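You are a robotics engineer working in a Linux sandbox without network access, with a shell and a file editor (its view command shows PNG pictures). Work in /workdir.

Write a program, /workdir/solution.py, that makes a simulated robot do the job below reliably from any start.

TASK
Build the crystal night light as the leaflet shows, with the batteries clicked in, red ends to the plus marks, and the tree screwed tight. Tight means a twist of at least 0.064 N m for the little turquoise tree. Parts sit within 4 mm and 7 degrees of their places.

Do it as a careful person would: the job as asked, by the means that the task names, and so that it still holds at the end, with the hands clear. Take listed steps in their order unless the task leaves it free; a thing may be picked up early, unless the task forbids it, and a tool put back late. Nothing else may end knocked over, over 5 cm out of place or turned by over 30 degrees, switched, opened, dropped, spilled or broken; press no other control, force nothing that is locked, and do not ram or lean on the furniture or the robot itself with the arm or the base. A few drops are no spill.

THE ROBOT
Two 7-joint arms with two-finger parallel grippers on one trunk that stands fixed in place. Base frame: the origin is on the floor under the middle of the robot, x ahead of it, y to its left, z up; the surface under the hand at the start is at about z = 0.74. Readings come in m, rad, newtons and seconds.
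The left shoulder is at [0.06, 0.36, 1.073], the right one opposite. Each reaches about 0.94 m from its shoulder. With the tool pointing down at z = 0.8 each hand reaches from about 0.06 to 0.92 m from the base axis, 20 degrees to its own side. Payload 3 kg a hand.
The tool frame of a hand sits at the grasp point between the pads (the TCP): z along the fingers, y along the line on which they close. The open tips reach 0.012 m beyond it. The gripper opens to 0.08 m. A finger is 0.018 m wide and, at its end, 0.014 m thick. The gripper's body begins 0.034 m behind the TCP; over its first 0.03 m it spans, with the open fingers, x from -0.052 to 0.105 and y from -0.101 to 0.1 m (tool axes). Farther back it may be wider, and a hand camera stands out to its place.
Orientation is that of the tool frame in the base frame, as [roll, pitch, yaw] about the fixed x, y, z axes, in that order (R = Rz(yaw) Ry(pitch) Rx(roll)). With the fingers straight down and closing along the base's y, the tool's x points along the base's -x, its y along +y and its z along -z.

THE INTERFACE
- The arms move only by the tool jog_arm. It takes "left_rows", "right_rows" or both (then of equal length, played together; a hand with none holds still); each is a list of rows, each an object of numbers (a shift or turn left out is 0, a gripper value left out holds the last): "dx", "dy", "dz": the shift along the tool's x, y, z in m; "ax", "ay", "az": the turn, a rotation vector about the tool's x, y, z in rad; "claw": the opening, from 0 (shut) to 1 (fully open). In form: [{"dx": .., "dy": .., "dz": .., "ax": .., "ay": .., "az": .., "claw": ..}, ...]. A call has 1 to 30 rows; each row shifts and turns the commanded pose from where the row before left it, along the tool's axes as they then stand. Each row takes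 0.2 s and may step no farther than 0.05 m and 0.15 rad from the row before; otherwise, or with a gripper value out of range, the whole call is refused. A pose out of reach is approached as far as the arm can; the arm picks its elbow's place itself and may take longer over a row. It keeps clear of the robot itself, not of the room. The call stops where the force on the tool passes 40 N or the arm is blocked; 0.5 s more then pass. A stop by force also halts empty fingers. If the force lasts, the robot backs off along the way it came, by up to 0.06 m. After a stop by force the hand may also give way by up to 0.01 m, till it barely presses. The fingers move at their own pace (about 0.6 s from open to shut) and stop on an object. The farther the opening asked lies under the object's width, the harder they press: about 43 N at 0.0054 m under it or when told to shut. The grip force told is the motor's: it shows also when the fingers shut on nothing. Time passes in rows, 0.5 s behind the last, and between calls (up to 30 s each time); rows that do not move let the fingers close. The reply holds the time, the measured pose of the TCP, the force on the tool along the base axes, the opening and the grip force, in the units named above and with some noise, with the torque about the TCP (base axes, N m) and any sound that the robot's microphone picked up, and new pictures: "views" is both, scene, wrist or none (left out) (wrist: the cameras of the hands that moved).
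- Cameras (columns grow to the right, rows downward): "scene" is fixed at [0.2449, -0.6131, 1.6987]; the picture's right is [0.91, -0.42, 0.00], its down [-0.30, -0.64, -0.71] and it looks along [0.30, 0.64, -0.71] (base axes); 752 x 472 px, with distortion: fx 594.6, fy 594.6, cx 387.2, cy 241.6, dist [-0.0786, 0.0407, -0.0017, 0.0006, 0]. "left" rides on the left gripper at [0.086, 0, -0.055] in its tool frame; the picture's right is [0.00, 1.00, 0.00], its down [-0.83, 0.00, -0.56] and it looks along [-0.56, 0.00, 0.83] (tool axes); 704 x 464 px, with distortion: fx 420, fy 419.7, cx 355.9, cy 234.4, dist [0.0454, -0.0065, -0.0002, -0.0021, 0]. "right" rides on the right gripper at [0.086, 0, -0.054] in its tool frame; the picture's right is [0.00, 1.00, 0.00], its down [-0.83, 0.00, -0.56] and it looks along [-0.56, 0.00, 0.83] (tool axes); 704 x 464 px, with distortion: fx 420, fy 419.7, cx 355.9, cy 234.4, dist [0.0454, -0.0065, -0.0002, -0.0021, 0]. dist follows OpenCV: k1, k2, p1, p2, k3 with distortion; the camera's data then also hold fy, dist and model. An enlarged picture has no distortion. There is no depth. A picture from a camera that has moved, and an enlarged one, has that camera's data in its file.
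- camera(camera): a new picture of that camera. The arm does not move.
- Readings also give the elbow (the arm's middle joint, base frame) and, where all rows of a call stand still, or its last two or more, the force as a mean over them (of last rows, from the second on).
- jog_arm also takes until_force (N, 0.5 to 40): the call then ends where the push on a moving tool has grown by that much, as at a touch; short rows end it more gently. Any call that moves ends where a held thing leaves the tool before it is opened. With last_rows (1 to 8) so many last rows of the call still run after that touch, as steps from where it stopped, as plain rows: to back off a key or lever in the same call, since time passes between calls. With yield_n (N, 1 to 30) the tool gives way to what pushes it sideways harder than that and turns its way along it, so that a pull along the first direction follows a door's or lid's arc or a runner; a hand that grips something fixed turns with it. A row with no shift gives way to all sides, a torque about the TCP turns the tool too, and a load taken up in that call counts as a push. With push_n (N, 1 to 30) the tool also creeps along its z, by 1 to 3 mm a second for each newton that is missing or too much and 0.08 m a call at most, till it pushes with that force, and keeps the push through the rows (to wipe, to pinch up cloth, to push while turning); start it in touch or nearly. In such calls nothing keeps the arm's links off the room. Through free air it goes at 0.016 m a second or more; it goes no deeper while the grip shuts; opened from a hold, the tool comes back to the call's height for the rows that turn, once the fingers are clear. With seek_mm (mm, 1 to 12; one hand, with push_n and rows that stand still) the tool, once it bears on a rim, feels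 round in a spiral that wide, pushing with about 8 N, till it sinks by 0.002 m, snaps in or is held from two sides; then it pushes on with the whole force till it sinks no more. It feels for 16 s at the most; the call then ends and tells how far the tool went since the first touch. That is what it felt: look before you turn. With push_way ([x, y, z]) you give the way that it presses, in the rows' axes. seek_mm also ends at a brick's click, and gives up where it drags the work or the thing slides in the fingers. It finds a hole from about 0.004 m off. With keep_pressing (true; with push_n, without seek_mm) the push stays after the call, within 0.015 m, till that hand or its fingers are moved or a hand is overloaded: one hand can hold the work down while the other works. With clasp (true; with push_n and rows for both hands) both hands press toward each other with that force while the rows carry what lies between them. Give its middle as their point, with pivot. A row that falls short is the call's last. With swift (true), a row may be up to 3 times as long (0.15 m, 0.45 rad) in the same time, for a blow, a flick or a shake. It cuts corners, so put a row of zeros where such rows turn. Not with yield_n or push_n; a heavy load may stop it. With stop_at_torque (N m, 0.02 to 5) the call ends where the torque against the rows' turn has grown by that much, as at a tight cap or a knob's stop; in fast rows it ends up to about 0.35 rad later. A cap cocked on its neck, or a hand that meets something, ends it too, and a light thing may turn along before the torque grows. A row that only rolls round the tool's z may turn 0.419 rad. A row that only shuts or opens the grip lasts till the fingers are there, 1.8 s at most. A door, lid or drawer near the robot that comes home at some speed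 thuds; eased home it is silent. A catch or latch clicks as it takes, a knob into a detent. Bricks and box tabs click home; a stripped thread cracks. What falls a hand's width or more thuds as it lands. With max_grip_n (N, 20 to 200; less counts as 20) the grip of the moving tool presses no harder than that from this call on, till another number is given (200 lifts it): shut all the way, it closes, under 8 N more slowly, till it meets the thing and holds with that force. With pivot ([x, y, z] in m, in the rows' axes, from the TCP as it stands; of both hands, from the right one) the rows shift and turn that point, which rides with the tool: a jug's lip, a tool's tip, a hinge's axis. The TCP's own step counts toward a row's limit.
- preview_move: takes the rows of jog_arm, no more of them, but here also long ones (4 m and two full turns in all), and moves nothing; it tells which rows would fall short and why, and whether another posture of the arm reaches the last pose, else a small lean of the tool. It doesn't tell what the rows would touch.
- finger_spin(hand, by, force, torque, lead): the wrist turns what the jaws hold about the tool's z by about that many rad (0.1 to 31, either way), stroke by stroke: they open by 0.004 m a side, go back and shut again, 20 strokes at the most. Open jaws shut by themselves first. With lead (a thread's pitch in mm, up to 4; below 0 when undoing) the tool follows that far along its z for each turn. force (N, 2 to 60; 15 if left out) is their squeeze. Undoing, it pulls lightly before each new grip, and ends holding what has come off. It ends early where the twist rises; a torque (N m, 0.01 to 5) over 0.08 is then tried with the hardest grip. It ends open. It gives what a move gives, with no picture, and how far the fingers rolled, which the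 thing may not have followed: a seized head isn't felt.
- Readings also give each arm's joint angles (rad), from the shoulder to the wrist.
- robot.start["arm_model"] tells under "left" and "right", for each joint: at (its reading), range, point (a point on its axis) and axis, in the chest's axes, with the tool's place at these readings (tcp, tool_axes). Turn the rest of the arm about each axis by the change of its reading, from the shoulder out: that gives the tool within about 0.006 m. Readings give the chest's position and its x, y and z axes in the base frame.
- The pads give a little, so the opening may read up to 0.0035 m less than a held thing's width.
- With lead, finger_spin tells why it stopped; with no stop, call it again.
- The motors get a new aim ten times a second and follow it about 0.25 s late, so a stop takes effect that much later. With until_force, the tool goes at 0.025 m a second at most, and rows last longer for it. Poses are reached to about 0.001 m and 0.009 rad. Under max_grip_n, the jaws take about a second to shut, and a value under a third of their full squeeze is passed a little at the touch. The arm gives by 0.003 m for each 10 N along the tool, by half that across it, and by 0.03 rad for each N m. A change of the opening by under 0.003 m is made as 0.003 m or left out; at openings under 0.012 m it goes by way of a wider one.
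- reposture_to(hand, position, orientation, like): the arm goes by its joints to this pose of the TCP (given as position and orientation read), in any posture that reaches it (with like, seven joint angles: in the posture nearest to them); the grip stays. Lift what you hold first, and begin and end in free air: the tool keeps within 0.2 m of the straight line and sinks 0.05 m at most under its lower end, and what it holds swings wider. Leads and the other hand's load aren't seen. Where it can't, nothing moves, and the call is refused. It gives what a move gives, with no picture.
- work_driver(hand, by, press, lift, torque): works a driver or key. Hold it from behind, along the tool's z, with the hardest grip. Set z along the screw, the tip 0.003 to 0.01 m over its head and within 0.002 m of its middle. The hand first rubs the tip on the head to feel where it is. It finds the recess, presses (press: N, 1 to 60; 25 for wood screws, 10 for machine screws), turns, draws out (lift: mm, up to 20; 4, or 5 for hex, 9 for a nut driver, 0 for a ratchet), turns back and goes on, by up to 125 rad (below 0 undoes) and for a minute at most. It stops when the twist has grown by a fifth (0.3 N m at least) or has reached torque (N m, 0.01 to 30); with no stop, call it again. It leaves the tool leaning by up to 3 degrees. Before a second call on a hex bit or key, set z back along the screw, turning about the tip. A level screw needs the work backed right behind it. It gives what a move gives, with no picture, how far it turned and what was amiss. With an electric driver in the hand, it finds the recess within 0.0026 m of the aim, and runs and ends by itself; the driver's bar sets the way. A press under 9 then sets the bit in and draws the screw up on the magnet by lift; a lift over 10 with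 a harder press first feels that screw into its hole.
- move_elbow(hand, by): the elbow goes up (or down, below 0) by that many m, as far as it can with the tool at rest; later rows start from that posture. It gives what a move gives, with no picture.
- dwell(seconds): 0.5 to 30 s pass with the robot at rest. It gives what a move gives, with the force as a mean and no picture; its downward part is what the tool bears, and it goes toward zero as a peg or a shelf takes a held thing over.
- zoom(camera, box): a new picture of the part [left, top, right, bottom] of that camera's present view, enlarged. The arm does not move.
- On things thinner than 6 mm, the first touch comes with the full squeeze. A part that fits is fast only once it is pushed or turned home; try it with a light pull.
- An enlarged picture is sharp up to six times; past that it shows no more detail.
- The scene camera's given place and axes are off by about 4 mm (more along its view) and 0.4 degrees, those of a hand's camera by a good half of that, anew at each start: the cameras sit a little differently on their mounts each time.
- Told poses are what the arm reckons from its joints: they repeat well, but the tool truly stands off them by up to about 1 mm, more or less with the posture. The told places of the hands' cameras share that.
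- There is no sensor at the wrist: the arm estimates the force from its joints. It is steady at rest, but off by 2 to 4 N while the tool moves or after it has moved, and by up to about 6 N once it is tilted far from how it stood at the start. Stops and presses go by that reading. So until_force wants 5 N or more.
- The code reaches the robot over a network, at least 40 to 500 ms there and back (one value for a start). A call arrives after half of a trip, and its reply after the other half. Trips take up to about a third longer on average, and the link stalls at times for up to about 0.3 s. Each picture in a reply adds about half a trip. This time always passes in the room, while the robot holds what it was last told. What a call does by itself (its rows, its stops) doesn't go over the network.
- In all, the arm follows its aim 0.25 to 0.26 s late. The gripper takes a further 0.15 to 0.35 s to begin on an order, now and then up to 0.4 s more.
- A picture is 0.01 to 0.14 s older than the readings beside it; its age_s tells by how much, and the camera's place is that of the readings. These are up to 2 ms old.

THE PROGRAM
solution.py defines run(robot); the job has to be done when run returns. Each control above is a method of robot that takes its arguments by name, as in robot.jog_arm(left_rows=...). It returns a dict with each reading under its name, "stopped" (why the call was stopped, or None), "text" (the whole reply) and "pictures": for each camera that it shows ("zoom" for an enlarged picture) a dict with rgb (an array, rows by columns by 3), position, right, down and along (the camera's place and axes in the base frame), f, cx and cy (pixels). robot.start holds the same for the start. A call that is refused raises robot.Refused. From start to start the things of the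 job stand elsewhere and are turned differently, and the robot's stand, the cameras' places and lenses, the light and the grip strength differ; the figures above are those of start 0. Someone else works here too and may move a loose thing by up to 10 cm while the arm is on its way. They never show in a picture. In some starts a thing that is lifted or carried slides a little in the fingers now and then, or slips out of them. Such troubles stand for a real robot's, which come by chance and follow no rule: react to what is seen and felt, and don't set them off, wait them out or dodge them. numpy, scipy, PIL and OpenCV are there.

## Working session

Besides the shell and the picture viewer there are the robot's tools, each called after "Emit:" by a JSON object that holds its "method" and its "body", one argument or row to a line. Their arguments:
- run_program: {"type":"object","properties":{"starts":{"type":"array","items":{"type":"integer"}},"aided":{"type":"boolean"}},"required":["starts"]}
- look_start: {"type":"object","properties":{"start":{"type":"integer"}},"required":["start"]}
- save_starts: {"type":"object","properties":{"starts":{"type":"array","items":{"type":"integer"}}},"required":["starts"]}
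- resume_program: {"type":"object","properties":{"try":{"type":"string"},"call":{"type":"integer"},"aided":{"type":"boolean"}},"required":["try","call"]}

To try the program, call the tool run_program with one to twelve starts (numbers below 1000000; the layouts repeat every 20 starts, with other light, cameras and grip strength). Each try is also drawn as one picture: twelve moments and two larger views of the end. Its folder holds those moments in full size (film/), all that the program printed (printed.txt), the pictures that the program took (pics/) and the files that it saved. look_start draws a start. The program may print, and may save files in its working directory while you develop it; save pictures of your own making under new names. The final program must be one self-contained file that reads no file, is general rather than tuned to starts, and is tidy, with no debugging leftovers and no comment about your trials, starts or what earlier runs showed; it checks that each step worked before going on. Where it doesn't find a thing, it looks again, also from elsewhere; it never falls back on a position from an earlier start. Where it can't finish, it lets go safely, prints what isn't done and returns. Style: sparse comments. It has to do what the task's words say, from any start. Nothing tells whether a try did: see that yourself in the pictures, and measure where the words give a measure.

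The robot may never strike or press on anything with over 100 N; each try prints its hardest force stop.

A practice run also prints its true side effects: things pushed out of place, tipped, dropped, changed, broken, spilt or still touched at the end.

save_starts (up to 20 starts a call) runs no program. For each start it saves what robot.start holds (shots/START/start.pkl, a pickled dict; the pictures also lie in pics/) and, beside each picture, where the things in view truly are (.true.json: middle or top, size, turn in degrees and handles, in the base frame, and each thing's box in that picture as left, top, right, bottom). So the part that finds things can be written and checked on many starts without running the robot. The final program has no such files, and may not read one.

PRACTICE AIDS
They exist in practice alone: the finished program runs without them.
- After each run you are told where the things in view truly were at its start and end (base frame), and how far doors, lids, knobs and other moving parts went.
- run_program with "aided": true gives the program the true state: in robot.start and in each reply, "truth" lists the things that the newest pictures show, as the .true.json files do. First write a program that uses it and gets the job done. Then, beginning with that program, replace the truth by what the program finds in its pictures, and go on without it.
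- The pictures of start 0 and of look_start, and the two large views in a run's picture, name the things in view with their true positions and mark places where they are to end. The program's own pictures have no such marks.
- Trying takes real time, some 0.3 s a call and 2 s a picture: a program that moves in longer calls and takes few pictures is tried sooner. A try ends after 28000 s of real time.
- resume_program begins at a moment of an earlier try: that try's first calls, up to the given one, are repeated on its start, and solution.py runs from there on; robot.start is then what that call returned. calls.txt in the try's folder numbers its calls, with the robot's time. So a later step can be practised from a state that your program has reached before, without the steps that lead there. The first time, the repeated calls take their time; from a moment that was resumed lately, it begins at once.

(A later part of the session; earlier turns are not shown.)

```bash
cd /workdir && cat src/d_arm.py src/e_scene.py
```

```text
# ---------------------------------------------------------------- the arm

DOWN = turn(Y, np.pi)
CAMERA = pose((0.086, 0, -0.055)) @ turn(Y, -34.2 * DEG) @ turn(Z, np.pi / 2)
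TIP = 12.3 * MM


def finger_solids(width):
    inner = width / 2 / MM
    return [grid(xs, (side * (inner + a), side * (inner + b)), zs) for side in (-1, 1)
            for xs, a, b, zs in (((-9, 9), 0, 14, (-8, TIP / MM)), ((-10, 10), 9, 21, (-17, -8)),
                                 ((-11, 11), 11, 27, (-36, -17)))]


def make_hand():
    """The shut hand as points, the room that each wants, and the side to which each moves on opening."""
    pieces = [(skin(solid, 6 * MM), 0.3, np.sign(solid[0, 1] + solid[-1, 1])) for solid in finger_solids(0)]
    pieces += [(skin(grid((-21, 21), (-99, 99), (-37, -37)), 9 * MM), 3.5, 0),
               (skin(grid((-23, 23), (-102, 102), (-150, -50)), 25 * MM), 4, 0),
               (skin(grid((-52, -30), (-17, 17), (-83, -46)), 12 * MM), 3, 0),
               (carry(CAMERA, skin(grid((-17, 17), (-12, 12), (-25, 1)), 12 * MM)), 4, 0),
               (grid([0], [0], range(-245, -130, 27)), 56, 0)]
    table = np.vstack([np.column_stack([p, np.full(len(p), room * MM), np.full(len(p), side)]) for p, room, side in pieces])
    return table[:, :3], table[:, 3], table[:, 4]


HAND, HAND_ROOM, HAND_SIDE = make_hand()


def hand_points(tools, widths):
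    local = HAND + np.reshape(widths, (-1, 1, 1)) / 2 * HAND_SIDE[:, None] * Y
    return local @ tools[:, :3, :3].swapaxes(1, 2) + tools[:, None, :3, 3]


def backed(tools, distance):
    """Tool poses drawn back, half way between straight up and along the fingers."""
    tools = np.array(tools)
    tools[..., :3, 3] += distance * unit(Z - tools[..., :3, 2])
    return tools


class Chain:
    """Kinematics of the left arm, for many postures at once."""

    def __init__(self, start):
        model = start['arm_model']['left']
        chest = pose(start['chest position'], np.transpose(start['chest axes']))
        self.rest = np.array(model['at'])
        self.low, self.high = np.transpose(model['range'])
        self.points = carry(chest, model['point'])
        self.axes = unit(np.array(model['axis']) @ chest[:3, :3].T)
        self.tool = chest @ pose(model['tcp'], Rotation.from_matrix(np.transpose(model['tool_axes'])).as_matrix())
        shoulder, upper, elbow, wrist = self.points[[0, 2, 3, 4]]
        hinge, back, side = self.axes[3:6]
        balls = [(3, (shoulder + upper) / 2, 75), (3, upper, 70), (3, elbow + 0.055 * hinge, 75),
                 (3, elbow - 0.055 * hinge, 75), (4, wrist + 0.37 * back, 75), (4, wrist + 0.3 * back, 72),
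                 (5, wrist + 0.22 * back, 68), (5, wrist + 0.15 * back - 0.065 * side, 55),
                 (5, wrist + 0.07 * back - 0.085 * side, 52), (5, wrist - 0.075 * side, 66), (5, wrist, 66)]
        self.ball_links, self.ball_points, radii = map(np.array, zip(*balls))
        self.ball_radii = radii * MM
        self.column = Box(grid((-85, 85), (-80, 80), (-400, 90)), pose(shoulder))

    def links(self, q):
        frames = [np.tile(np.eye(4), (len(q), 1, 1))]
        for point, axis, angle in zip(self.points, self.axes, (q - self.rest).T):
            joint = frames[0].copy()
            joint[:, :3, :3] = Rotation.from_rotvec(angle[:, None] * axis).as_matrix()
            joint[:, :3, 3] = point - joint[:, :3, :3] @ point
            frames.append(frames[-1] @ joint)
        return np.stack(frames, 1)

    def tools(self, q):
        return self.links(q)[:, 7] @ self.tool

    def balls(self, q):
        links = self.links(q)[:, self.ball_links]
        return np.einsum('nkij,kj->nki', links[..., :3, :3], self.ball_points) + links[..., :3, 3]

    def solve(self, targets, q, rounds=25):
        """Postures near q that reach the targets, and which of them do."""
        for _ in range(rounds):
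            links = self.links(q)
            tools = links[:, 7] @ self.tool
            twist = Rotation.from_matrix(targets[:, :3, :3] @ tools[:, :3, :3].swapaxes(1, 2)).as_rotvec()
            error = np.hstack([targets[:, :3, 3] - tools[:, :3, 3], 0.25 * twist])
            axes = np.einsum('nkij,kj->nki', links[:, :7, :3, :3], self.axes)
            points = np.einsum('nkij,kj->nki', links[:, :7, :3, :3], self.points) + links[:, :7, :3, 3]
            J = np.concatenate([np.cross(axes, tools[:, None, :3, 3] - points), 0.25 * axes], 2)
            ease = np.clip(np.minimum(q - self.low, self.high - q) / 0.5, 0.15, 1)[..., None] ** 2
            step = (ease * J @ np.linalg.solve(J.swapaxes(1, 2) @ (ease * J) + 1e-4 * np.eye(6), error[..., None]))[..., 0]
            step /= np.maximum(np.abs(step).max(1, keepdims=True) / 0.4, 1)
            q = np.clip(q + step, self.low + 0.06, self.high - 0.06)
        return q, np.linalg.norm(error, axis=1) < 0.5 * MM

    def seeds(self, targets):
        """For each target, postures to start from: the elbow up or swung aside, the wrist either way round."""
        offset = targets[:, :3, 3] - self.points[0]
        bearing = np.arctan2(offset[:, 1], offset[:, 0])
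        yaw = np.arctan2(-targets[:, 0, 1], targets[:, 1, 1])
        q = np.tile([(0, 0.3, 0, 2.0, 0, 1.0, 0), (0.9, 0.5, -0.7, 2.2, 0.4, 1.0, 0), (-0.7, 0.4, 0.6, 2.2, -0.3, 1.0, 0),
                     (1.4, 0.8, -1.3, 2.2, 0.9, 1.0, -0.4), (0.6, 0.3, -0.4, 2.8, 1.3, 0.2, -1.2),
                     (0.6, 0.3, -0.4, 2.8, 2.3, 0.2, -2.1), (-0.6, 0.3, 0.4, 2.8, -1.3, 0.2, 1.2),
                     (-0.6, 0.3, 0.4, 2.8, -2.3, 0.2, 2.1)], (len(targets), 1, 1))
        q[..., 0] -= bearing[:, None]
        q[..., 6] = (q[..., 6] + (yaw - bearing)[:, None] + 0.8 + np.pi) % (2 * np.pi) - np.pi - 0.8
        return np.clip(q, self.low + 0.1, self.high - 0.1)

    def strain(self, q):
        room = np.minimum(q - self.low, self.high - q) - (0, 0, 0, 0, 0, 0.25, 0)
        lift = self.balls(q)[:, 2:4, 2].mean(1) - self.points[0, 2]
        return 2 * np.exp(-room / 0.15).sum(1) + 2 * np.exp(-(q[:, 3] - 0.45) / 0.2) + 3 * (0.33 - lift)


class Arm:
    """The left arm, its gripper and its camera."""

    def __init__(self, robot):
        self.robot = robot
        self.chain = Chain(robot.start)
        self.mount = CAMERA
        self.grey = np.full(3, 115.0)
        self.note(robot.start)

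    def note(self, reply):
        self.T = pose(reply['left_position'], Rotation.from_euler('xyz', reply['left_orientation']).as_matrix())
        self.q = np.array(reply['left_joint angles'])
        self.width = reply['left_width']
        self.force = np.array(reply['left_ft_force'])
        self.stopped = reply.get('stopped')
        self.text = reply.get('text', '')
        return reply

    def jog(self, rows, **options):
        return self.note(self.robot.jog_arm(left_rows=rows, **options))

    def glide(self, goal, stride=15 * MM, **options):
        """A straight move in rows of about this stride. Tells whether it went all the way."""
        step = step_of(inv(self.T) @ goal)
        n = int(np.clip(np.ceil(max(np.linalg.norm(step[:3]) / stride, np.linalg.norm(step[3:]) / 0.09)), 1, 30))
        stations = [nudge(step * k / n) for k in range(n + 1)]
        self.jog([dict(zip(('dx', 'dy', 'dz', 'ax', 'ay', 'az'), step_of(inv(a) @ b).tolist()))
                  for a, b in zip(stations, stations[1:])], **options)
        return not self.stopped

    def reach(self, goal, tolerance=1.2 * MM, **options):
        for _ in range(3):
            if apart(self.T, goal) < tolerance and angle_between(self.T, goal) < 7 * tolerance:
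                return
            if not self.glide(goal, **options):
                raise Trouble(f'the hand was stopped: {self.stopped}')
        if apart(self.T, goal) > 2 * MM + tolerance:
            raise Trouble('the arm fell short')

    def push(self, force, **options):
        """Presses straight down."""
        self.jog([{}] * 12, push_n=force, push_way=(-self.T[2, :3]).tolist(), **options)

    def swing(self, q):
        T = self.chain.tools(q[None])[0]
        self.note(self.robot.reposture_to(hand='left', position=T[:3, 3].tolist(), like=q.tolist(),
                                          orientation=Rotation.from_matrix(T[:3, :3]).as_euler('xyz').tolist()))
        if self.stopped:
            raise Trouble(f'the arm was stopped: {self.stopped}')

    def open(self, width):
        self.jog([{'claw': float(np.clip(width / 0.08, 0, 1))}, {}])

    def shut(self, squeeze):
        self.jog([{'claw': 0.0}, {}, {}], max_grip_n=squeeze)

    def look(self, blockers=()):
        picture = self.jog([{}], views='wrist')['pictures']['left']
        fingers = [Box(solid, self.T, 2 * MM) for solid in finger_solids(self.width)]
        view = View(picture, self.T, self.mount, [*fingers, *blockers])
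        view.balance(self.grey)
        return view


# ---------------------------------------------------------------- finding things

@dataclass(eq=False)
class Thing:
    kind: Kind
    T: np.ndarray
    merit: float = 1.0

    @property
    def middle(self):
        return carry(self.T, self.kind.middle)

    def boxes(self, grow=0.0):
        return [Box(solid, self.T, grow) for solid in self.kind.solids]


def screens(things):
    """What can hide one thing from a camera: the others, unless they are clear."""
    return [box for thing in things if thing.kind not in (CASE, REST, STAND) for box in thing.boxes()]


def likeness(views, kind, poses, others=()):
    """For each pose, the share of the kind's spots in sight that have their colour."""
    hits, seen = np.zeros((2, len(poses)))
    for colour, spots in kind.spots:
        points = np.einsum('nij,kj->nki', poses[:, :3, :3], spots) + poses[:, None, :3, 3]
        for view in views:
            pixels = view.project(points)
            shown = view.frames(pixels) & pick_pixels(view.clear, pixels)
            for box in others:
                shown &= ~box.hides(points, view.T[:3, 3])
            seen += shown.sum(1)
            hits += (shown & pick_pixels(view.colour(colour), pixels)).sum(1)
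    return hits / (seen + 0.15 * sum(len(spots) for _, spots in kind.spots))


def guesses(views, kind, rest, table, allowed, others):
    """Poses that put the kind's first spot on a pixel of its colour, and which of them rest on another thing."""
    colour, spots = kind.spots[0]
    offsets = carry(rest, np.vstack([points for _, points in kind.spots])) - carry(rest, spots[0])
    step = np.clip(kind.pitch * MM / np.linalg.norm(offsets[:, :2], axis=1).max() / DEG, 2.5, 20)
    turns = [turn(Z, yaw * DEG) @ rest for yaw in np.arange(*kind.yaws, step)]
    poses, raised = [], []
    for height in kind.heights:
        z = table + height * MM + carry(rest, spots[0])[2]
        places = []
        for view in views:
            points = view.on_plane(np.argwhere(view.colour(colour) & view.clear)[:, ::-1], z)
            points = points[allowed(points, (height - kind.heights[0]) * MM)]
            places.append(points[view.sees(points, others)])
        cells, counts = np.unique(np.round(np.vstack(places)[:, :2] / (kind.pitch * MM)), axis=0, return_counts=True)
        cells = cells[counts >= 0.3 * np.percentile(np.r_[counts, 1], 90)]
        for turned in turns:
            batch = np.tile(turned, (len(cells), 1, 1))
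            batch[:, :3, 3] = np.column_stack([cells * kind.pitch * MM, np.full(len(cells), z)]) - turned[:3, :3] @ spots[0]
            poses.append(batch)
            raised.append(np.full(len(cells), height > kind.heights[0]))
    return np.concatenate(poses), np.concatenate(raised)


def merit(views, kind, T, others):
    return likeness(views, kind, T[None], others)[0] * agreement(views, kind.shapes, T, 1.5 * MM, others)


def refine(views, kind, T, raised, others, finest=(2, 1.5)):
    reach = max(kind.pitch, 4)
    play = leeway(reach, 5, 6, 8) if raised else leeway(reach, 0, 0, 8)
    T = fit(views, kind.shapes, T, pose(carry(T, kind.middle)), play, (reach, reach / 2, *finest), others)
    return along(T[:3, 3], T[:3, 2]) if kind.is_round else T


def locate(views, kind, table, allowed, others):
    """Whatever looks like this kind, best first."""
    found = []
    size = np.ptp(kind.skin, axis=0).min()
    for rest in kind.rests:
        poses, raised = guesses(views, kind, rest, table, allowed, others)
        scores = likeness(views, kind, poses) - 0.04 * raised
        middles = poses[:, :3, :3] @ kind.middle + poses[:, :3, 3]
        for _ in range(2 * kind.count + 1):
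            if scores.max(initial=0) < 0.4:
                break
            best = np.argmax(scores)
            scores[np.linalg.norm(middles - middles[best], axis=1) < max(size, 25 * MM)] = 0
            for T in kind.lookalikes(poses[best]):
                T = refine(views, kind, T, raised[best], others)
                found.append(Thing(kind, T, merit(views, kind, T, others) - 0.04 * raised[best]))
    return sorted(found, key=lambda thing: -thing.merit)


def find_border(views, table, lines):
    """Of these parallel lines on the table's level, the first along which the colour changes."""
    lines = lines + table * Z
    steps = []
    for view in views:
        pixels = view.project(lines)
        colours = np.where((view.frames(pixels) & pick_pixels(view.clear, pixels))[..., None],
                           pick_pixels(view.rgb, pixels), np.nan)
        steps.append(np.abs(colours[4:] - colours[:-4]).max(-1))
    rows = [row[np.isfinite(row)] for row in np.hstack(steps)]
    strength = np.array([np.percentile(row, 33) if len(row) > 12 else 0 for row in rows])
    if strength.max() < 6:
        return None
    first = np.argmax(strength > max(5, 0.4 * strength.max()))
    return lines[2 + first + np.argmax(strength[first:first + 5]), 0]


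class Scene:
    """The table and what is on it."""

    def __init__(self):
        self.table = 0.74
        self.front, self.left = 0.2, 0.5
        self.fixed = []
        self.loose = []
        self.carrier = None
        self.fitted = []

    @property
    def things(self):
        return self.fixed + self.loose + ([self.carrier] if self.carrier else []) + self.fitted

    def of(self, kind):
        return [thing for thing in self.loose if thing.kind is kind]

    def screens(self, without=None):
        return screens([thing for thing in self.things if thing is not without])

    def obstacles(self, without=None):
        wall = Box(grid((-500, 1500), (10, 300), (0, 2000)), shift(y=self.left))
        return [wall] + [box for thing in self.things if thing is not without for box in thing.boxes()]

    def clearance(self, points, room, boxes):
        """For each set of points, the least spare room from the table and the boxes."""
        spare = (points[..., 2] - self.table - room).min(-1)
        low, high = points.min(1), points.max(1)
        for box in boxes:
            gaps = np.maximum(box.corners.min(0) - high, low - box.corners.max(0)).max(1)
            near = np.flatnonzero(gaps - np.max(room) < np.minimum(spare, 0.03))
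            spare[near] = np.minimum(spare[near], (box.gap(points[near]) - room).min(-1))
        return spare

    def allowed(self, points, height):
        """Whether these points are over the table, with something to rest on at that height."""
        x, y = points[:, 0] - self.front, self.left - points[:, 1]
        inside = (x > -0.01) & (x < 0.6) & (y > -0.01) & (y < 1.1)
        if height:
            below = points * (1, 1, 0) + (self.table + height) * Z
            tops = [box for thing in self.things for box in thing.boxes()
                    if thing.kind not in (LEAFLET, CASE) and box.corners[:, 2].max() > self.table + height - 7 * MM]
            inside &= np.any([box.gap(below) < 15 * MM for box in tops], 0)
        return inside

    def propped(self, thing):
        """Whether the thing may rest on another one."""
        points = carry(thing.T, thing.kind.skin)
        return any(box.gap(points * (1, 1, 0) + (self.table + MM) * Z).min() < MM
                   for other in self.things if other is not thing and other.kind not in (LEAFLET, BATTERY, CRYSTAL, TREE)
                   and other.kind is not thing.kind for box in other.boxes())

    def find_borders(self, views):
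        front = find_border(views, self.table, grid(range(520, 100, -1), range(-100, 450, 10), [0]).reshape(420, -1, 3))
        left = find_border(views, self.table,
                           grid(range(300, 800, 10), range(400, 800), [0]).reshape(50, -1, 3).swapaxes(0, 1))
        if front is None or left is None:
            raise Trouble("the table's edges are not seen")
        self.front, self.left = front[0], left[1]

    def search(self, views, kind, count, least=0.25):
        """Up to so many things of this kind that take no other thing's place."""
        found = []
        for thing in locate(views, kind, self.table, self.allowed, self.screens()) if count else []:
            core = thing.middle + 0.6 * (carry(thing.T, kind.skin) - thing.middle)
            rivals = [other for other in self.things + found if other.kind is kind]
            if thing.merit > least and len(found) < count and \
                    not any(box.gap(core).min() < 0 for other in rivals for box in other.boxes()):
                found.append(thing)
        return found

    def move_carrier(self, T):
        change = T @ inv(self.carrier.T)
        for thing in [self.carrier] + self.fitted:
            thing.T = rigid(change @ thing.T)

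    def update(self, views, load=None):
        """Finds everything anew. What is not seen again stays an obstacle, without merit."""
        earlier, self.loose = self.loose, []
        for kind in (LEAFLET, STAND):
            known, self.fixed = self.fixed, [thing for thing in self.fixed if thing.kind is not kind]
            self.fixed += self.search(views, kind, 1) or [thing for thing in known if thing.kind is kind]
        if self.carrier:
            kind, others = self.carrier.kind, self.screens(self.carrier)
            T = refine(views, kind, self.carrier.T, False, others)
            if merit(views, kind, T, others) < 0.35:
                rivals = locate(views, kind, self.table, self.allowed, screens(self.fixed))
                T = rivals[0].T if rivals and rivals[0].merit > merit(views, kind, T, others) else T
            self.move_carrier(T)
        else:
            self.carrier = next(iter(self.search(views, BASE, 1, 0.2)), None)
        for kind in (BLOCK, REST, COVER, CASE, BOARD, TREE, BATTERY, CRYSTAL):
            missing = kind.count - sum(thing.kind.name == kind.name for thing in self.things + [load] if thing)
            found = self.search(views, kind, missing)
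            lost = [Thing(kind, thing.T, 0) for thing in earlier if thing.kind is kind
                    and all(apart(thing.T, other.T) > 12 * MM for other in found)]
            self.loose += (found + lost)[:missing]
```

```bash
cd /workdir && cat src/f_plan.py src/w_debug.py; cat mk.py tmp/x_all.py sub.py lg.sh tmp/ck.py
```

```text
# ---------------------------------------------------------------- planning

HOVER = 60 * MM
# goals: poses for the thing; rise: how high over them it arrives; slack: how far the fingers open there.
Errand = namedtuple('Errand', 'goals rise leans slack')
# grasp: the tool in the thing's frame; posture: that of the arm over the thing.
Plan = namedtuple('Plan', 'cost grasp width opening posture')


def grasps(thing, leans):
    """Tool poses that hold the thing, with its width there and their cost."""
    options = []
    for hold in thing.kind.holds:
        middle = carry(thing.T, np.array(hold.middle) * MM)
        for line in np.vstack([hold.lines, np.negative(hold.lines)]) @ thing.T[:3, :3].T:
            for lean in np.array(leans) * DEG if abs(line[2]) < 0.22 else []:
                z = carry(turn(line, lean), unit(line * line[2] - Z))
                depth = min((hold.reach - 9 * abs(np.sin(lean))) * MM / np.cos(lean) - TIP, -2 * MM)
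                options.append((pose(middle + depth * z, np.column_stack([np.cross(line, z), line, z])),
                                hold.width * MM, hold.cost))
    return [np.array([option[k] for option in options]) for k in range(3)]


def raised(poses, height):
    return shift(z=height) @ poses


class Planner:
    """Chooses grasps, postures and ways that keep clear of the scene."""

    def __init__(self, arm, scene):
        self.arm, self.scene, self.chain = arm, scene, arm.chain

    def hand_room(self, tools, widths, boxes):
        return self.scene.clearance(hand_points(tools, widths), HAND_ROOM, boxes + [self.chain.column])

    def arm_room(self, q, boxes):
        return self.scene.clearance(self.chain.balls(q), self.chain.ball_radii, boxes)

    def crowding(self, tools, widths, boxes):
        """A cost for the hand at these poses and just over them; endless where it does not fit."""
        cost = np.full(len(tools), np.inf)
        fits = self.hand_room(tools, widths, boxes) > -0.3 * MM
        if fits.any():
            room = np.minimum(*[self.hand_room(backed(tools[fits], d), widths[fits], boxes) for d in (9 * MM, HOVER)])
            tilt = np.arccos(np.clip(-tools[fits, 2, 2], -1, 1))
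            cost[fits] = np.where(room > 0, 2.5 * np.exp(-room / (3 * MM)) + 2 * tilt, np.inf)
        return cost

    def postures(self, lows, highs, boxes):
        """For pairs of tool poses, the best posture at the high one that goes on to the low one, and its cost."""
        seeds = self.chain.seeds(lows)
        n = seeds.shape[1]
        low, low_ok = self.chain.solve(np.repeat(lows, n, 0), seeds.reshape(-1, 7))
        high, high_ok = self.chain.solve(np.repeat(highs, n, 0), low)
        room = np.minimum(self.arm_room(low, boxes), self.arm_room(high, boxes))
        cost = np.maximum(self.chain.strain(low), self.chain.strain(high)) + 0.5 * np.abs(high - low).max(1)
        cost = np.where(low_ok & high_ok & (room > 0), cost + 2 * np.exp(-np.abs(room) / 0.015), np.inf).reshape(-1, n)
        return high.reshape(-1, n, 7)[np.arange(len(lows)), cost.argmin(1)], cost.min(1)

    def rate(self, tools, highs, widths, boxes):
        """Postures and costs for the hand at these poses."""
        keys = np.round(np.column_stack([tools[:, :3].reshape(-1, 12), widths]), 4) + 0.0
        _, first, back = np.unique(keys, axis=0, return_index=True, return_inverse=True)
        cost, q = self.crowding(tools[first], widths[first], boxes), np.zeros((len(first), 7))
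        fits = np.isfinite(cost)
        if fits.any():
            q[fits], extra = self.postures(tools[first[fits]], highs[first[fits]], boxes)
            cost[fits] += extra
        return q[back.ravel()], cost[back.ravel()]

    def plan(self, thing, errand):
        """The best way to take the thing, so that it can then be set on one of the errand's goals."""
        boxes = self.scene.obstacles(thing)
        tools, widths, cost = grasps(thing, errand.leans)
        if not len(tools) or not errand.goals:
            return None
        tools, widths, cost = np.tile(tools, (2, 1, 1)), np.tile(widths, 2), np.r_[cost, cost + 1.5]
        openings = np.minimum(widths + np.repeat((16 * MM, 5 * MM), len(widths) // 2), 0.08)
        starts, extra = self.rate(tools, backed(tools, HOVER), openings, boxes)
        cost = cost + extra
        order = np.argsort(cost)[:np.isfinite(cost).sum()]
        best = None
        for batch in np.array_split(order, len(order) // 16 + 1):
            if not len(batch) or best and best.cost < cost[batch[0]] + 1.5:
                break
            i, j = np.array(list(product(batch, range(len(errand.goals))))).T
            held = inv(thing.T) @ tools[i]
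            ends = np.array(errand.goals)[j] @ held
            stops, extra = self.rate(ends, raised(ends, errand.rise), widths[i] + errand.slack, boxes)
            total = cost[i] + extra + 0.15 * np.abs(stops - starts[i]).sum(1)
            k = np.argmin(total)
            if total[k] < (best.cost if best else np.inf):
                best = Plan(total[k], held[k], widths[i[k]], openings[i[k]], starts[i[k]])
        return best

    def delivery(self, load, errand):
        """The best goal for the thing in the fingers, and the posture over it."""
        if not errand.goals:
            return None
        ends = np.array(errand.goals) @ inv(load.T)
        widths = np.full(len(ends), self.arm.width + errand.slack)
        stops, cost = self.rate(ends, raised(ends, errand.rise), widths, self.scene.obstacles())
        k = np.argmin(cost + 0.15 * np.abs(stops - self.arm.q).sum(1))
        return (errand.goals[k], stops[k]) if np.isfinite(cost[k]) else None

    def free_spots(self, thing, radius, count=3):
        """The roomiest places on the table for the thing, those near it first."""
        scene = self.scene
        spots = grid(range(70, 420, 12), range(-650, -120, 12), [5]) + (scene.front, scene.left, scene.table)
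        boxes = [box for other in scene.things if other is not thing for box in other.boxes()]
        gaps = np.array([box.gap(spots) for box in boxes]) - radius
        tall = np.array([max(box.corners[:, 2].max() - scene.table - 0.04, 0) for box in boxes])
        room = (gaps - 0.4 * tall[:, None]).min(0)
        cramped = np.maximum(0.33 - np.linalg.norm((spots - self.chain.points[0])[:, :2], axis=1), 0)
        score = np.minimum(room, 0.035) - 0.03 * np.linalg.norm(spots - thing.middle, axis=1) - 0.3 * cramped
        score[(gaps.min(0) < 8 * MM) | (spots[:, 0] < scene.front + radius + 0.03)] = -1
        chosen = []
        while len(chosen) < count and score.max() > -1:
            chosen.append(spots[np.argmax(score)] - 5 * MM * Z)
            score[np.linalg.norm(spots - chosen[-1], axis=1) < 0.06] = -1
        return chosen

    def load_room(self, tools, load, boxes):
        points = carry(load.T, load.kind.skin) @ tools[:, :3, :3].swapaxes(1, 2) + tools[:, None, :3, 3]
        return self.scene.clearance(points, 0, boxes)

    def passable(self, a, b, load, boxes):
        """Whether the straight way from one posture to another keeps clear."""
        q = np.linspace(a, b, int(np.abs(b - a).max() / 0.03) + 3)
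        tools = self.chain.tools(q)
        room = np.minimum(self.hand_room(tools, self.arm.width, boxes), self.arm_room(q, boxes))
        if load:
            room = np.minimum(room, self.load_room(tools, load, boxes))
        way = np.linspace(0, 0.03 * np.abs(b - a).max(), len(q))
        return (room > np.minimum(np.minimum(room[0] + way, room[-1] + way[::-1]), 18 * MM) - 2 * MM).all()

    def route(self, goal, load):
        """The postures to pass on the way to this one: none, or higher ones."""
        start, boxes = self.arm.q, self.scene.obstacles()
        if self.passable(start, goal, load, boxes):
            return [goal]
        between = np.linspace(start, goal, 5)
        for rise in (0.015, 0.04, 0.08, 0.13, 0.2, 0.3):
            tools = self.chain.tools(between)
            tools[:, 2, 3] = tools[[0, -1], 2, 3].max() + rise
            vias, _ = self.chain.solve(tools, between)
            for chosen in ([2], [1], [3], [0], [4], [1, 3], [0, 4], [0, 2, 4]):
                stops = [start, *vias[chosen], goal]
                if all(self.passable(a, b, load, boxes) for a, b in zip(stops, stops[1:])):
                    return stops[1:]
        raise Trouble('there is no clear way')

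import pickle, time, re, base64, traceback
np.set_printoptions(precision=1, suppress=True, linewidth=200)
DBG = dict(calls=0, truth={}, n=0, b=None, pics=0)
KINDS = dict(BASE=BASE, BATTERY=BATTERY, BOARD=BOARD, COVER=COVER, CRYSTAL=CRYSTAL, TREE=TREE, CASE=CASE, LEAFLET=LEAFLET, STAND=STAND, BLOCK=BLOCK, REST=REST, SET_COVER=SET_COVER)
KEY = {v: k for k, v in KINDS.items()}
def log(*a): print(f"[{DBG['calls']}]", *[np.array2string(x, precision=2) if isinstance(x, np.ndarray) else x for x in a])
def change(thing, T): return step_of(inv(pose(thing.middle)) @ T @ inv(thing.T) @ pose(thing.middle)) / leeway(1, 1, 1, 1)
def OFFSET(kind): return np.eye(4)
NAMES = {'base': 'weighted lamp base', 'battery': 'blue battery', 'board': 'green lamp board', 'cover': 'lamp cover', 'crystal': 'rose quartz crystal', 'tree': 'little turquoise tree', 'case': 'clear case', 'block': 'crystal block', 'rest': 'battery rest'}
class Spy:
    def __init__(self, robot): self.r = robot; self.start = robot.start; self.Refused = robot.Refused
    def __getattr__(self, name):
        def call(**k):
            if DBG['b'] is not None: CK[DBG['calls']] = dump(DBG['b'])
            DBG['calls'] += 1
            try: r = getattr(self.r, name)(**k)
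            except self.r.Refused as e:
                log(name, 'REFUSED', str(e)[:300]); raise
            if 'left' in r.get('pictures', {}) and DBG.get('cam'):
                p = r['pictures']['left']; T = pose(r['left_position'], Rotation.from_euler('xyz', r['left_orientation']).as_matrix()) @ CAMERA
                C = pose(p['position'], Rotation.from_matrix(np.column_stack([p['right'], p['down'], p['along']])).as_matrix())
                print('   cam', step_of(inv(T) @ C) / MM, 'world', (C[:3, 3] - T[:3, 3]) / MM, step_of(C @ inv(T))[3:] / MM)
            if r.get('truth'): DBG['truth'] = r['truth']
            if 'left_position' in r:
                lines = [l for l in r['text'].split('\n') if l.strip() and not re.match(r'(time_s|left_|right_|chest|truth|picture|stopped|left joint|right joint)', l.strip())]
                opts = ' '.join(f'{a[:5]}={v}' for a, v in k.items() if a not in ('left_rows', 'position', 'orientation', 'like', 'hand', 'push_way'))
                dq = np.abs(np.array(r['left_joint angles']) - k['like']).max() if 'like' in k else 0
                st = re.sub(r'the force on the tool changed.*', 'touch', (r['stopped'] or '').replace('stopped in ', '').replace(' (left hand)', ''))
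                print(f"  {DBG['calls']} t={r['time_s']:.0f} {name[:3]} {len(k.get('left_rows', []))} {opts} p={np.array(r['left_position'])/MM} F={np.array(r['left_ft_force'])} w={r['left_width']/MM:.1f} g={r['left_grip_force']:.0f}", f'dq={dq:.2f}' if dq > 0.3 else '', st, ' '.join(lines)[:600])
            return r
        return call
CK = {}
def dump(b):
    f = lambda t: t and (KEY[t.kind], t.T.tolist(), float(t.merit))
    s = b.scene
    return dict(mount=b.arm.mount.tolist(), grey=b.arm.grey.tolist(), front=float(s.front), left=float(s.left), fixed=[f(t) for t in s.fixed], loose=[f(t) for t in s.loose], fitted=[f(t) for t in s.fitted], carrier=f(s.carrier), load=f(b.load), load_width=float(b.load_width))
def restore(b, d):
    f = lambda t: t and Thing(KINDS[t[0]], rigid(np.array(t[1])), t[2])
    s = b.scene
    b.arm.mount, b.arm.grey, s.front, s.left = np.array(d['mount']), np.array(d['grey']), d['front'], d['left']
    s.fixed, s.loose, s.fitted = ([f(t) for t in d[k]] for k in ('fixed', 'loose', 'fitted'))
    s.carrier, b.load, b.load_width = f(d['carrier']), f(d['load']), d['load_width']
def report(b, kinds=None):
    for t in b.scene.things:
        if kinds and t.kind.name not in kinds: continue
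        tr = [x for x in DBG['truth'] or [] if x['name'] == NAMES.get(t.kind.name)]
        e = ''
        if tr:
            x = min(tr, key=lambda x: np.linalg.norm(t.middle - x['centre']))
            if np.linalg.norm(t.middle - x['centre']) < 0.02: e = f"err {(t.middle - x['centre'])/MM} yaw {x['yaw']} tilt {x['tilt']}"
        print(f"     {t.kind.name} m={t.merit:.2f} {t.middle/MM} yaw {yaw_of(t.T)/DEG:.1f} lean {lean_of(t.T)/DEG:.1f}", e)
_agreement = agreement
def agreement(views, model, T, tolerance, others=()):
    a = _agreement(views, model, T, tolerance, others)
    if len(views) <= 2:
        v = views[-1]
        if not hasattr(v, 'name'):
            v.name = f"ov_{DBG['calls']:03d}_{DBG['n']}.jpg"; DBG['n'] += 1; v.marks = {}
        if a >= v.marks.get(id(model), (0,))[0]:
            e = find_edges(v, model, T, 2 * tolerance, others)
            v.marks[id(model)] = (a, v.project(carry(T, e.points)), e.found & (np.abs(misfit(v, e, T)) < tolerance))
        im = np.clip(v.rgb, 0, 255).astype(np.uint8)[..., ::-1].copy()
        for _, ps, ok in v.marks.values():
            for p, f in zip(ps, ok): cv2.circle(im, tuple(int(c) for c in p * 8), 8, (0, 255, 0) if f else (0, 0, 255), -1, cv2.LINE_AA, 3)
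        cv2.imwrite(v.name, im)
    return a
RESUME = None
def begin(robot):
    b = Builder(Spy(robot))
    if RESUME: DBG['calls'] = RESUME[0]; restore(b, RESUME[1])
    DBG['b'] = b
    return b
def finish(b):
    CK[DBG['calls']] = dump(b); pickle.dump(CK, open('ck.pkl', 'wb')); print('\n' * 3 + '.' * 1500)
"""mk.py tail.py [run call]: builds solution.py (dev), optionally with the state before the call after `call` of that run."""
import sys, glob, pickle
s = ''.join(open(f).read() for f in sorted(glob.glob('/workdir/src/[a-w]_*.py')))
if len(sys.argv) > 2:
    d = glob.glob(f'/workdir/runs/{sys.argv[2]}*/ck.pkl'); assert len(d) == 1, d
    s = s.replace('RESUME = None', 'RESUME = ' + repr((int(sys.argv[3]), pickle.load(open(d[0], 'rb'))[int(sys.argv[3])])))
s += open(sys.argv[1]).read()
compile(s, 'solution.py', 'exec'); open('/workdir/solution.py', 'w').write(s)

def run(robot):
    b = begin(robot)
    try:
        if not RESUME:
            b.robot.reposture_to(hand='right', position=[0.38, -0.48, 1.12], orientation=[np.pi, 0, np.pi])
            b.prepare(); report(b)
        for _ in range(40):
            if not b.due(): break
            k = b.due().name; held = b.load
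            b.advance()
            if held: report(b, (k, 'base'))
    except Exception:
        traceback.print_exc(file=__import__('sys').stdout)
    finish(b)
def sub(f,a,b,n=1):
    f='/workdir/src/'+{'a':'a_geom','b':'b_vision','c':'c_parts','d':'d_arm','e':'e_scene','f':'f_plan','g':'g_build','w':'w_debug'}[f]+'.py'
    s=open(f).read(); assert a in s,(f,a); open(f,'w').write(s.replace(a,b,n))
#!/bin/bash
# lg.sh run [from to]: log without call lines unless range given
f=$(ls -d /workdir/runs/$1*/printed.txt)
for x in $f; do echo "## $x"
if [ -z "$2" ]; then grep -v '^\.\.\.' $x | grep -v '^$' | grep -vE '^  [0-9]+ t=' | cut -c1-200
else awk -v a=$2 -v b=$3 '/^  [0-9]+ t=/{n=$1} n>=a&&n<=b' $x | grep -v '^\.\.\.' | grep -v '^$' | cut -c1-${W:-420}; fi; done
import sys; sys.path.insert(0,'/workdir'); sys.path.insert(0,'/workdir/tmp')
from sv import *
import os
g=load(*sorted(glob.glob('/workdir/src/[a-w]_*.py'))); globals().update(g)
class R: pass
def state(run,call=None):
    f=glob.glob(f'/workdir/runs/{run}*/ck.pkl')[0]; ck=pickle.load(open(f,'rb'))
    r=R(); r.start=sv(int(f.split('start')[1].split('/')[0])%20)['start']; b=Builder(r); restore(b,ck[call or max(ck)]); return b
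def pic(run,n):
    f=glob.glob(f'/workdir/runs/{run}*/pics/{n:03d}_left.png')[0]; d=json.load(open(f[:-3]+'json')); d['rgb']=cv2.imread(f)[...,::-1]; return d
```

```bash
cd /workdir && cat src/g_build.py
```

```text
# ---------------------------------------------------------------- the job

# Heights over the seat in mm: where a part arrives, where it can first touch, and from where on it may sit tight.
# Then the force that presses it home, and how far the fingers open to leave it.
Fitting = namedtuple('Fitting', 'over entry snug push slack')
FITTINGS = {BATTERY: Fitting(38, 12, 7.5, 15, 0), BOARD: Fitting(35, 7, 2.5, 12, 12), COVER: Fitting(60, 26, 2.5, 12, 12),
            CRYSTAL: Fitting(42, 8, 4, 12, 10), TREE: Fitting(45, 10, 5, 5, 12), CASE: Fitting(150, 50, 3, 8, 12)}
STEPS = [BATTERY] * 3 + [BOARD, COVER] + [CRYSTAL] * 4 + [TREE, CASE]
SLIGHT_LEANS = (0, -10, 10, -20, 20)
STEEP_LEANS = (-55, -48, -40, -32, -24, 24, 32, 40, 48, 55)


def spun(T, order):
    return [T @ turn(Z, 2 * np.pi * k / order) for k in range(order)]


def camera_over(x, y, z, pitch):
    """The tool pose for a camera at this place, looking down and so many degrees ahead."""
    return shift(x, y, z) @ turn(Y, (34.2 - pitch) * DEG) @ DOWN @ pose(-CAMERA[:3, 3])


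class Builder:
    def __init__(self, robot):
        self.robot = robot
        self.arm = Arm(robot)
        self.scene = Scene()
        self.planner = Planner(self.arm, self.scene)
        self.load = None
        self.load_width = 0.0

    # ---- moving and looking

    def carried(self):
        return Thing(self.load.kind, self.arm.T @ self.load.T)

    def travel(self, q):
        for stop in self.planner.route(q, self.load):
            self.arm.swing(stop)
            self.check_grip()

    def visit(self, tools):
        """Goes to the first of these poses that can be had with room to spare."""
        tools, boxes = np.array(tools), self.scene.obstacles()
        q, cost = self.planner.postures(tools, tools, boxes)
        good = (cost < 4) & (self.planner.hand_room(tools, self.arm.width, boxes) > 15 * MM)
        if self.load:
            good &= self.planner.load_room(tools, self.load, boxes) > 20 * MM
        if good.any():
            self.travel(q[np.argmax(good)])
        return good.any()

    def overview(self, stations):
        scene, views = self.scene, []
        corner = np.array([scene.front, scene.left, scene.table])
        for ahead, aside, height, pitch in stations:
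            if self.visit([camera_over(*corner + (ahead + d, -aside, height), pitch - 150 * min(d, 0))
                           for d in (0, 0.04, -0.04, -0.08, -0.12)]):
                view = self.arm.look(screens([self.carried()]) if self.load else [])
                pixels = view.project(grid(range(50, 400, 8), range(-600, -30, 8), [0]) + corner)
                pixels = pixels[view.frames(pixels) & pick_pixels(view.clear, pixels)]
                grey = np.median(pick_pixels(view.rgb, pixels), 0)
                view.balance(grey)
                self.arm.grey = self.arm.grey * grey / grey.mean()
                views.append(view)
        return views

    def survey(self, elsewhere=0):
        stations = np.array([(0.13, 0.24, 0.48, 12), (0.3, 0.2, 0.48, 18), (0.27, 0.52, 0.48, 12), (0.13, 0.58, 0.48, 12)])
        stations += np.array([(0, 0, 0, 0), (0.06, 0.07, -0.06, -8), (-0.03, -0.04, 0.05, 0)])[elsewhere % 3]
        if abs(self.arm.T[1, 3] - self.scene.left) > 0.4:
            stations = stations[::-1]
        views = self.overview(stations)
        self.scene.update(views, self.load)
        return views

    def calibrate(self, far_views):
        """Finds how the camera truly sits on the hand, from views of the base."""
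        base, views = self.scene.carrier, list(far_views)
        for distance, yaw, lean in ((0.17, 0, -22), (0.15, 70, 0), (0.15, -70, 0), (0.24, 0, 20)):
            aims = [pose(base.middle) @ turn(Z, yaw * k * DEG) @ turn(Y, lean * k * DEG) @ DOWN
                    @ pose(-CAMERA[:3, 3] - (distance + d) * CAMERA[:3, 2]) for d in (0, 0.06) for k in (1, 0.7, 0.4)]
            if self.visit(aims):
                views.append(self.arm.look())
        play = np.r_[leeway(2.5, 3, 0.3, 0.3), leeway(4, 0, 0, 3)]
        others = self.scene.screens(base)

        def placed(a):
            for view in views:
                view.T = view.tool @ CAMERA @ nudge(a[:6] * play[:6])
            return base.T @ nudge(a[6:] * play[6:])

        def errors(a):
            T = placed(a)
            return np.concatenate([misfit(view, edges, T)[edges.found] for view, edges in sets])

        amount = np.zeros(12)
        for reach in np.array((7, 5, 3, 2, 1.2, 0.8)) * MM:
            T = placed(amount)
            sets = [(view, find_edges(view, BASE.shapes, T, reach, others)) for view in views]
            amount = settle(errors, amount, reach)
        T = placed(amount)
        close = [agreement([view], BASE.shapes, T, 0.8 * MM, others) for view in views[len(far_views):]]
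        log('calibration', amount * play / MM, np.array(close))
        if len(close) < 2 or min(close) < 0.4:
            raise Trouble('the views of the base disagree')
        self.arm.mount = CAMERA @ nudge(amount[:6] * play[:6])
        base.T = T

    def prepare(self, elsewhere=0):
        self.scene.find_borders(self.overview([(0.17, 0.18, 0.47, 0), (0.3, 0.16, 0.47, 15)]))
        views = self.survey(elsewhere)
        if not self.scene.carrier:
            raise Trouble('the base is not seen')
        self.calibrate(views)
        self.scene.find_borders(views)
        self.scene.loose = []
        self.scene.update(views)

    def inspect(self, views, thing):
        """Corrects a loose thing's pose from close views."""
        kind, others, propped = thing.kind, self.scene.screens(thing), self.scene.propped(thing)
        poses = [refine(views, kind, T, propped, others, (1.5, 0.8, 0.6)) for T in kind.lookalikes(thing.T)]
        shares = [agreement(views, kind.shapes, T, 0.5 * MM, others) for T in poses]
        T = poses[np.argmax(shares)]
        log('inspect', kind.name, propped, np.array(shares), change(thing, T))
        if max(shares) < 0.35:
            thing.merit = 0
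            raise Trouble(f'the {kind.name} is not where it was')
        thing.T = T

    def check_carrier(self, view, slack):
        carrier = self.scene.carrier
        others = self.scene.screens(carrier) + (screens([self.carried()]) if self.load else [])
        T = fit([view], carrier.kind.shapes, carrier.T, carrier.T, leeway(slack, 0, 0, slack),
                (2 * slack, slack, 1, 0.6), others)
        share = agreement([view], carrier.kind.shapes, T, MM, others)
        log('carrier', round(share, 2), change(carrier, T))
        if share < 0.4:
            raise Trouble(f'the {carrier.kind.name} is not where it was')
        self.scene.move_carrier(T)

    def check_grip(self):
        if self.load and self.arm.width < self.load_width - 6 * MM:
            thing, self.load = self.carried(), None
            raise Trouble(f'the {thing.kind.name} slipped out of the fingers')

    def check_load(self, view):
        """Measures how the thing lies in the fingers."""
        self.check_grip()
        load, tool = self.load, self.arm.T
        play = np.array([3 * MM, 0.5 * MM, 1.5 * MM, 0.5 * DEG, 4 * DEG, 1.5 * DEG])
        T = fit([view], load.kind.shapes, tool @ load.T, tool, play, (6, 3, 1.5, 0.8, 0.6))
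        share = agreement([view], load.kind.shapes, T, MM)
        log('load', load.kind.name, round(share, 2), step_of(inv(tool) @ T @ inv(load.T)) / leeway(1, 1, 1, 1))
        if share < 0.4:
            raise Trouble(f'the {load.kind.name} is not in the fingers as it was taken')
        load.T = inv(tool) @ T

    # ---- what to move where

    def due(self):
        done = [thing.kind.name for thing in self.scene.fitted + [self.scene.carrier]]
        return next((kind for k, kind in enumerate(STEPS) if done.count(kind.name) <= STEPS[:k].count(kind)), None)

    def seats(self, kind):
        """The free seats for this kind, on the base or the cover."""
        if kind is BATTERY:
            seats = [along((0, y * MM, BATTERY_SEAT * MM), X) @ turn(Z, roll * DEG) for y in BAYS for roll in (0, -10, 10)]
        elif kind is CRYSTAL:
            seats = [T for x, y in SOCKETS for T in spun(flat(np.array((x, y, COVER_TOP - SOCKET_DEPTH)) * MM, np.pi / 2), 6)]
        else:
            height, order = {BOARD: (BOARD_SEAT, 1), COVER: (PLINTH, 4), TREE: (BOSS_TOP, 24), CASE: (0, 4)}[kind]
            seats = spun(shift(z=height * MM), order)
        seats = [self.scene.carrier.T @ T for T in seats]
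        free = [T for T in seats if all(apart(T, other.T) > 10 * MM for other in self.scene.fitted if other.kind is kind)]
        return free[:3] if kind is BATTERY and len(free) == len(seats) else free

    def to_seat(self, thing):
        fitting, lying = FITTINGS[thing.kind], lean_of(thing.T) > 0.5
        leans = {TREE: () if lying else (0,), CRYSTAL: STEEP_LEANS if lying else SLIGHT_LEANS}.get(thing.kind, SLIGHT_LEANS)
        return Errand(self.seats(thing.kind), fitting.over * MM, leans, fitting.slack * MM)

    def to_table(self, thing):
        """Errands that leave the thing in a roomy place, standing rather than lying."""
        for rest in thing.kind.rests:
            middle = carry(rest, thing.kind.middle) * (1, 1, 0)
            radius = np.linalg.norm((carry(rest, thing.kind.skin) - middle)[:, :2], axis=1).max()
            goals = [T @ pose(-middle) @ rest for spot in self.planner.free_spots(thing, radius) for T in spun(pose(spot), 12)]
            tipping = abs(lean_of(rest) - lean_of(thing.T)) > 0.5
            yield Errand(goals, 45 * MM, STEEP_LEANS if tipping else SLIGHT_LEANS, 12 * MM)

    def choose(self, kind):
        """A thing to take and its errand: the part that is due, or else one that is in its way."""
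        def planned(things, errands):
            plans = [(self.planner.plan(thing, errand), thing, errand) for thing in things for errand in errands(thing)]
            return min((p for p in plans if p[0]), key=lambda p: p[0].cost, default=None)

        def aside(thing):
            return next(([errand] for errand in self.to_table(thing) if self.planner.plan(thing, errand)), [])

        def for_itself():
            return planned(wanted, lambda thing: [self.to_seat(thing)]) or planned(wanted, aside)

        wanted = [thing for thing in self.scene.of(kind) if thing.merit]
        if not wanted:
            raise Trouble(f'no {kind.name} is seen')
        choice = for_itself()
        neighbours = [other for other in self.scene.loose if other.kind.holds and other.merit and other not in wanted]
        neighbours.sort(key=lambda other: min(box.gap(thing.middle) for thing in wanted for box in other.boxes()))
        for other in [] if choice else neighbours[:4]:
            self.scene.loose.remove(other)
            freed = for_itself()
            self.scene.loose.append(other)
            choice = freed and planned([other], aside)
            if choice:
                break
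        if not choice:
            raise Trouble(f'the hand cannot get at the {kind.name}')
        return choice

    # ---- handling

    def take(self, plan, thing, errand):
        arm = self.arm
        for _ in range(3):
            log('== take', thing.kind.name, round(plan.cost, 1), thing.middle / MM, 'lean', round(180 - lean_of(thing.T @ plan.grasp) / DEG), plan.width, plan.opening)
            self.travel(plan.posture)
            arm.open(plan.opening)
            views, expected = [arm.look()], thing.T
            self.inspect(views, thing)
            if apart(thing.T, expected) < 2.5 * MM and angle_between(thing.T, expected) < 4 * DEG:
                break
            plan = self.planner.plan(thing, errand)
            if not plan:
                raise Trouble(f'the hand cannot get at the {thing.kind.name}')
        else:
            raise Trouble(f'the {thing.kind.name} does not keep its place')
        arm.reach(backed(thing.T @ plan.grasp, 27 * MM), stride=6 * MM)
        self.inspect(views + [arm.look()], thing)
        grasp = thing.T @ plan.grasp
        arm.glide(backed(grasp, 16 * MM), 3 * MM, until_force=9)
        arm.glide(grasp, 2.5 * MM, until_force=9)
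        if apart(arm.T, grasp) > 2.5 * MM:
            raise Trouble(f'the fingers did not get down to the {thing.kind.name}')
        arm.shut(thing.kind.squeeze)
        if not -5.5 * MM < arm.width - plan.width < 3 * MM:
            arm.open(plan.opening)
            raise Trouble(f'the fingers missed the {thing.kind.name}')
        held = inv(arm.T) @ thing.T
        held[1, 3] -= carry(held, plan.grasp[:3, 3])[1]
        self.load, self.load_width = Thing(thing.kind, held), arm.width
        self.scene.loose.remove(thing)
        arm.glide(raised(arm.T, 15 * MM), 4 * MM)
        self.check_grip()
        arm.reach(raised(arm.T, 25 * MM), 3 * MM)
        self.check_load(arm.look())

    def let_go(self, slack):
        arm = self.arm
        arm.open(arm.width + max(slack, 4.5 * MM))
        thing, self.load = self.carried(), None
        clear = backed(arm.T, HOVER)
        arm.glide(backed(arm.T, 20 * MM), 4 * MM)
        arm.reach(clear, 3 * MM)
        return thing

    def set_down(self, goal):
        arm = self.arm
        self.check_load(arm.look())
        home = goal @ inv(self.load.T)
        arm.reach(raised(home, 25 * MM))
        arm.glide(raised(home, -2.5 * MM), 1.2 * MM, until_force=6)
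        self.check_grip()
        thing = self.let_go(12 * MM)
        thing.T = goal
        self.scene.loose.append(thing)
        self.inspect([arm.look()], thing)

    def line_up(self, place):
        """Brings the load right over its place on the carrier, by sight of both."""
        fitting = FITTINGS[self.load.kind]
        for height, slack in ((fitting.over, 3), (fitting.entry + 8, 1)):
            self.arm.reach(raised(self.scene.carrier.T @ place @ inv(self.load.T), height * MM), stride=8 * MM)
            view = self.arm.look()
            self.check_load(view)
            self.check_carrier(view, slack)

    def insert(self, seat):
        arm, kind = self.arm, self.load.kind
        fitting, home = FITTINGS[kind], OFFSET(kind) @ seat @ inv(self.load.T)
        for height in (fitting.entry + 5, fitting.entry + 2, -1.5):
            free = arm.glide(raised(home, height * MM), 1.3 * MM, until_force=7)
            log('height', (arm.T[:3, 3] - home[:3, 3]) / MM)
            if not free:
                break
        self.check_grip()
        if arm.T[2, 3] - home[2, 3] > fitting.snug * MM:
            arm.push(fitting.push, seek_mm=3)
        else:
            arm.push(fitting.push)
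        log('height', (arm.T[:3, 3] - home[:3, 3]) / MM)

    def click_in(self, battery):
        arm = self.arm
        top = pose(battery.middle + (7.16 * MM + TIP) * Z, arm.T[:3, :3])
        top[:3, 3] = battery.middle + 7.16 * MM * Z - TIP * top[:3, 2]
        arm.shut(40)
        arm.reach(raised(top, 15 * MM))
        arm.glide(top, 1.3 * MM, until_force=7)
        log('top', (arm.T[:3, 3] - top[:3, 3]) / MM)
        arm.push(30)
        log('top', (arm.T[:3, 3] - top[:3, 3]) / MM)
        arm.reach(raised(top, 50 * MM), 3 * MM)
        arm.open(0.04)

    def screw_tight(self):
        self.arm.note(self.robot.finger_spin(hand='left', by=25.0, force=20.0, torque=0.09, lead=1.0))
        print(self.arm.text)

    def install(self, seat):
        kind, scene = self.load.kind, self.scene
        place = inv(scene.carrier.T) @ seat
        self.line_up(place)
        self.insert(scene.carrier.T @ place)
        if kind is TREE:
            self.screw_tight()
        thing = self.let_go(FITTINGS[kind].slack * MM)
        thing.T = scene.carrier.T @ place
        if kind is BATTERY:
            self.click_in(thing)
        view = self.arm.look()
        scene.fitted.append(thing)
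        T = refine([view], kind, thing.T, True, scene.screens(thing), (1.5, 0.8, 0.6))
        log('seated', kind.name, round(agreement([view], kind.shapes, T, MM, scene.screens(thing)), 2), change(thing, T))
        if kind is COVER:
            scene.fitted[-1], scene.carrier = scene.carrier, Thing(SET_COVER, thing.T)

    def deliver(self):
        thing = self.carried()
        straight = thing.kind is not TREE or lean_of(self.load.T) > 170 * DEG
        way = thing.kind is self.due() and straight and self.planner.delivery(self.load, self.to_seat(thing))
        if way:
            self.travel(way[1])
            return self.install(way[0])
        for errand in self.to_table(thing):
            way = self.planner.delivery(self.load, errand)
            if way:
                self.travel(way[1])
                return self.set_down(way[0])
        raise Trouble(f'there is no place for the {thing.kind.name}')

    def advance(self):
        if self.load:
            self.deliver()
        else:
            self.take(*self.choose(self.due()))
```

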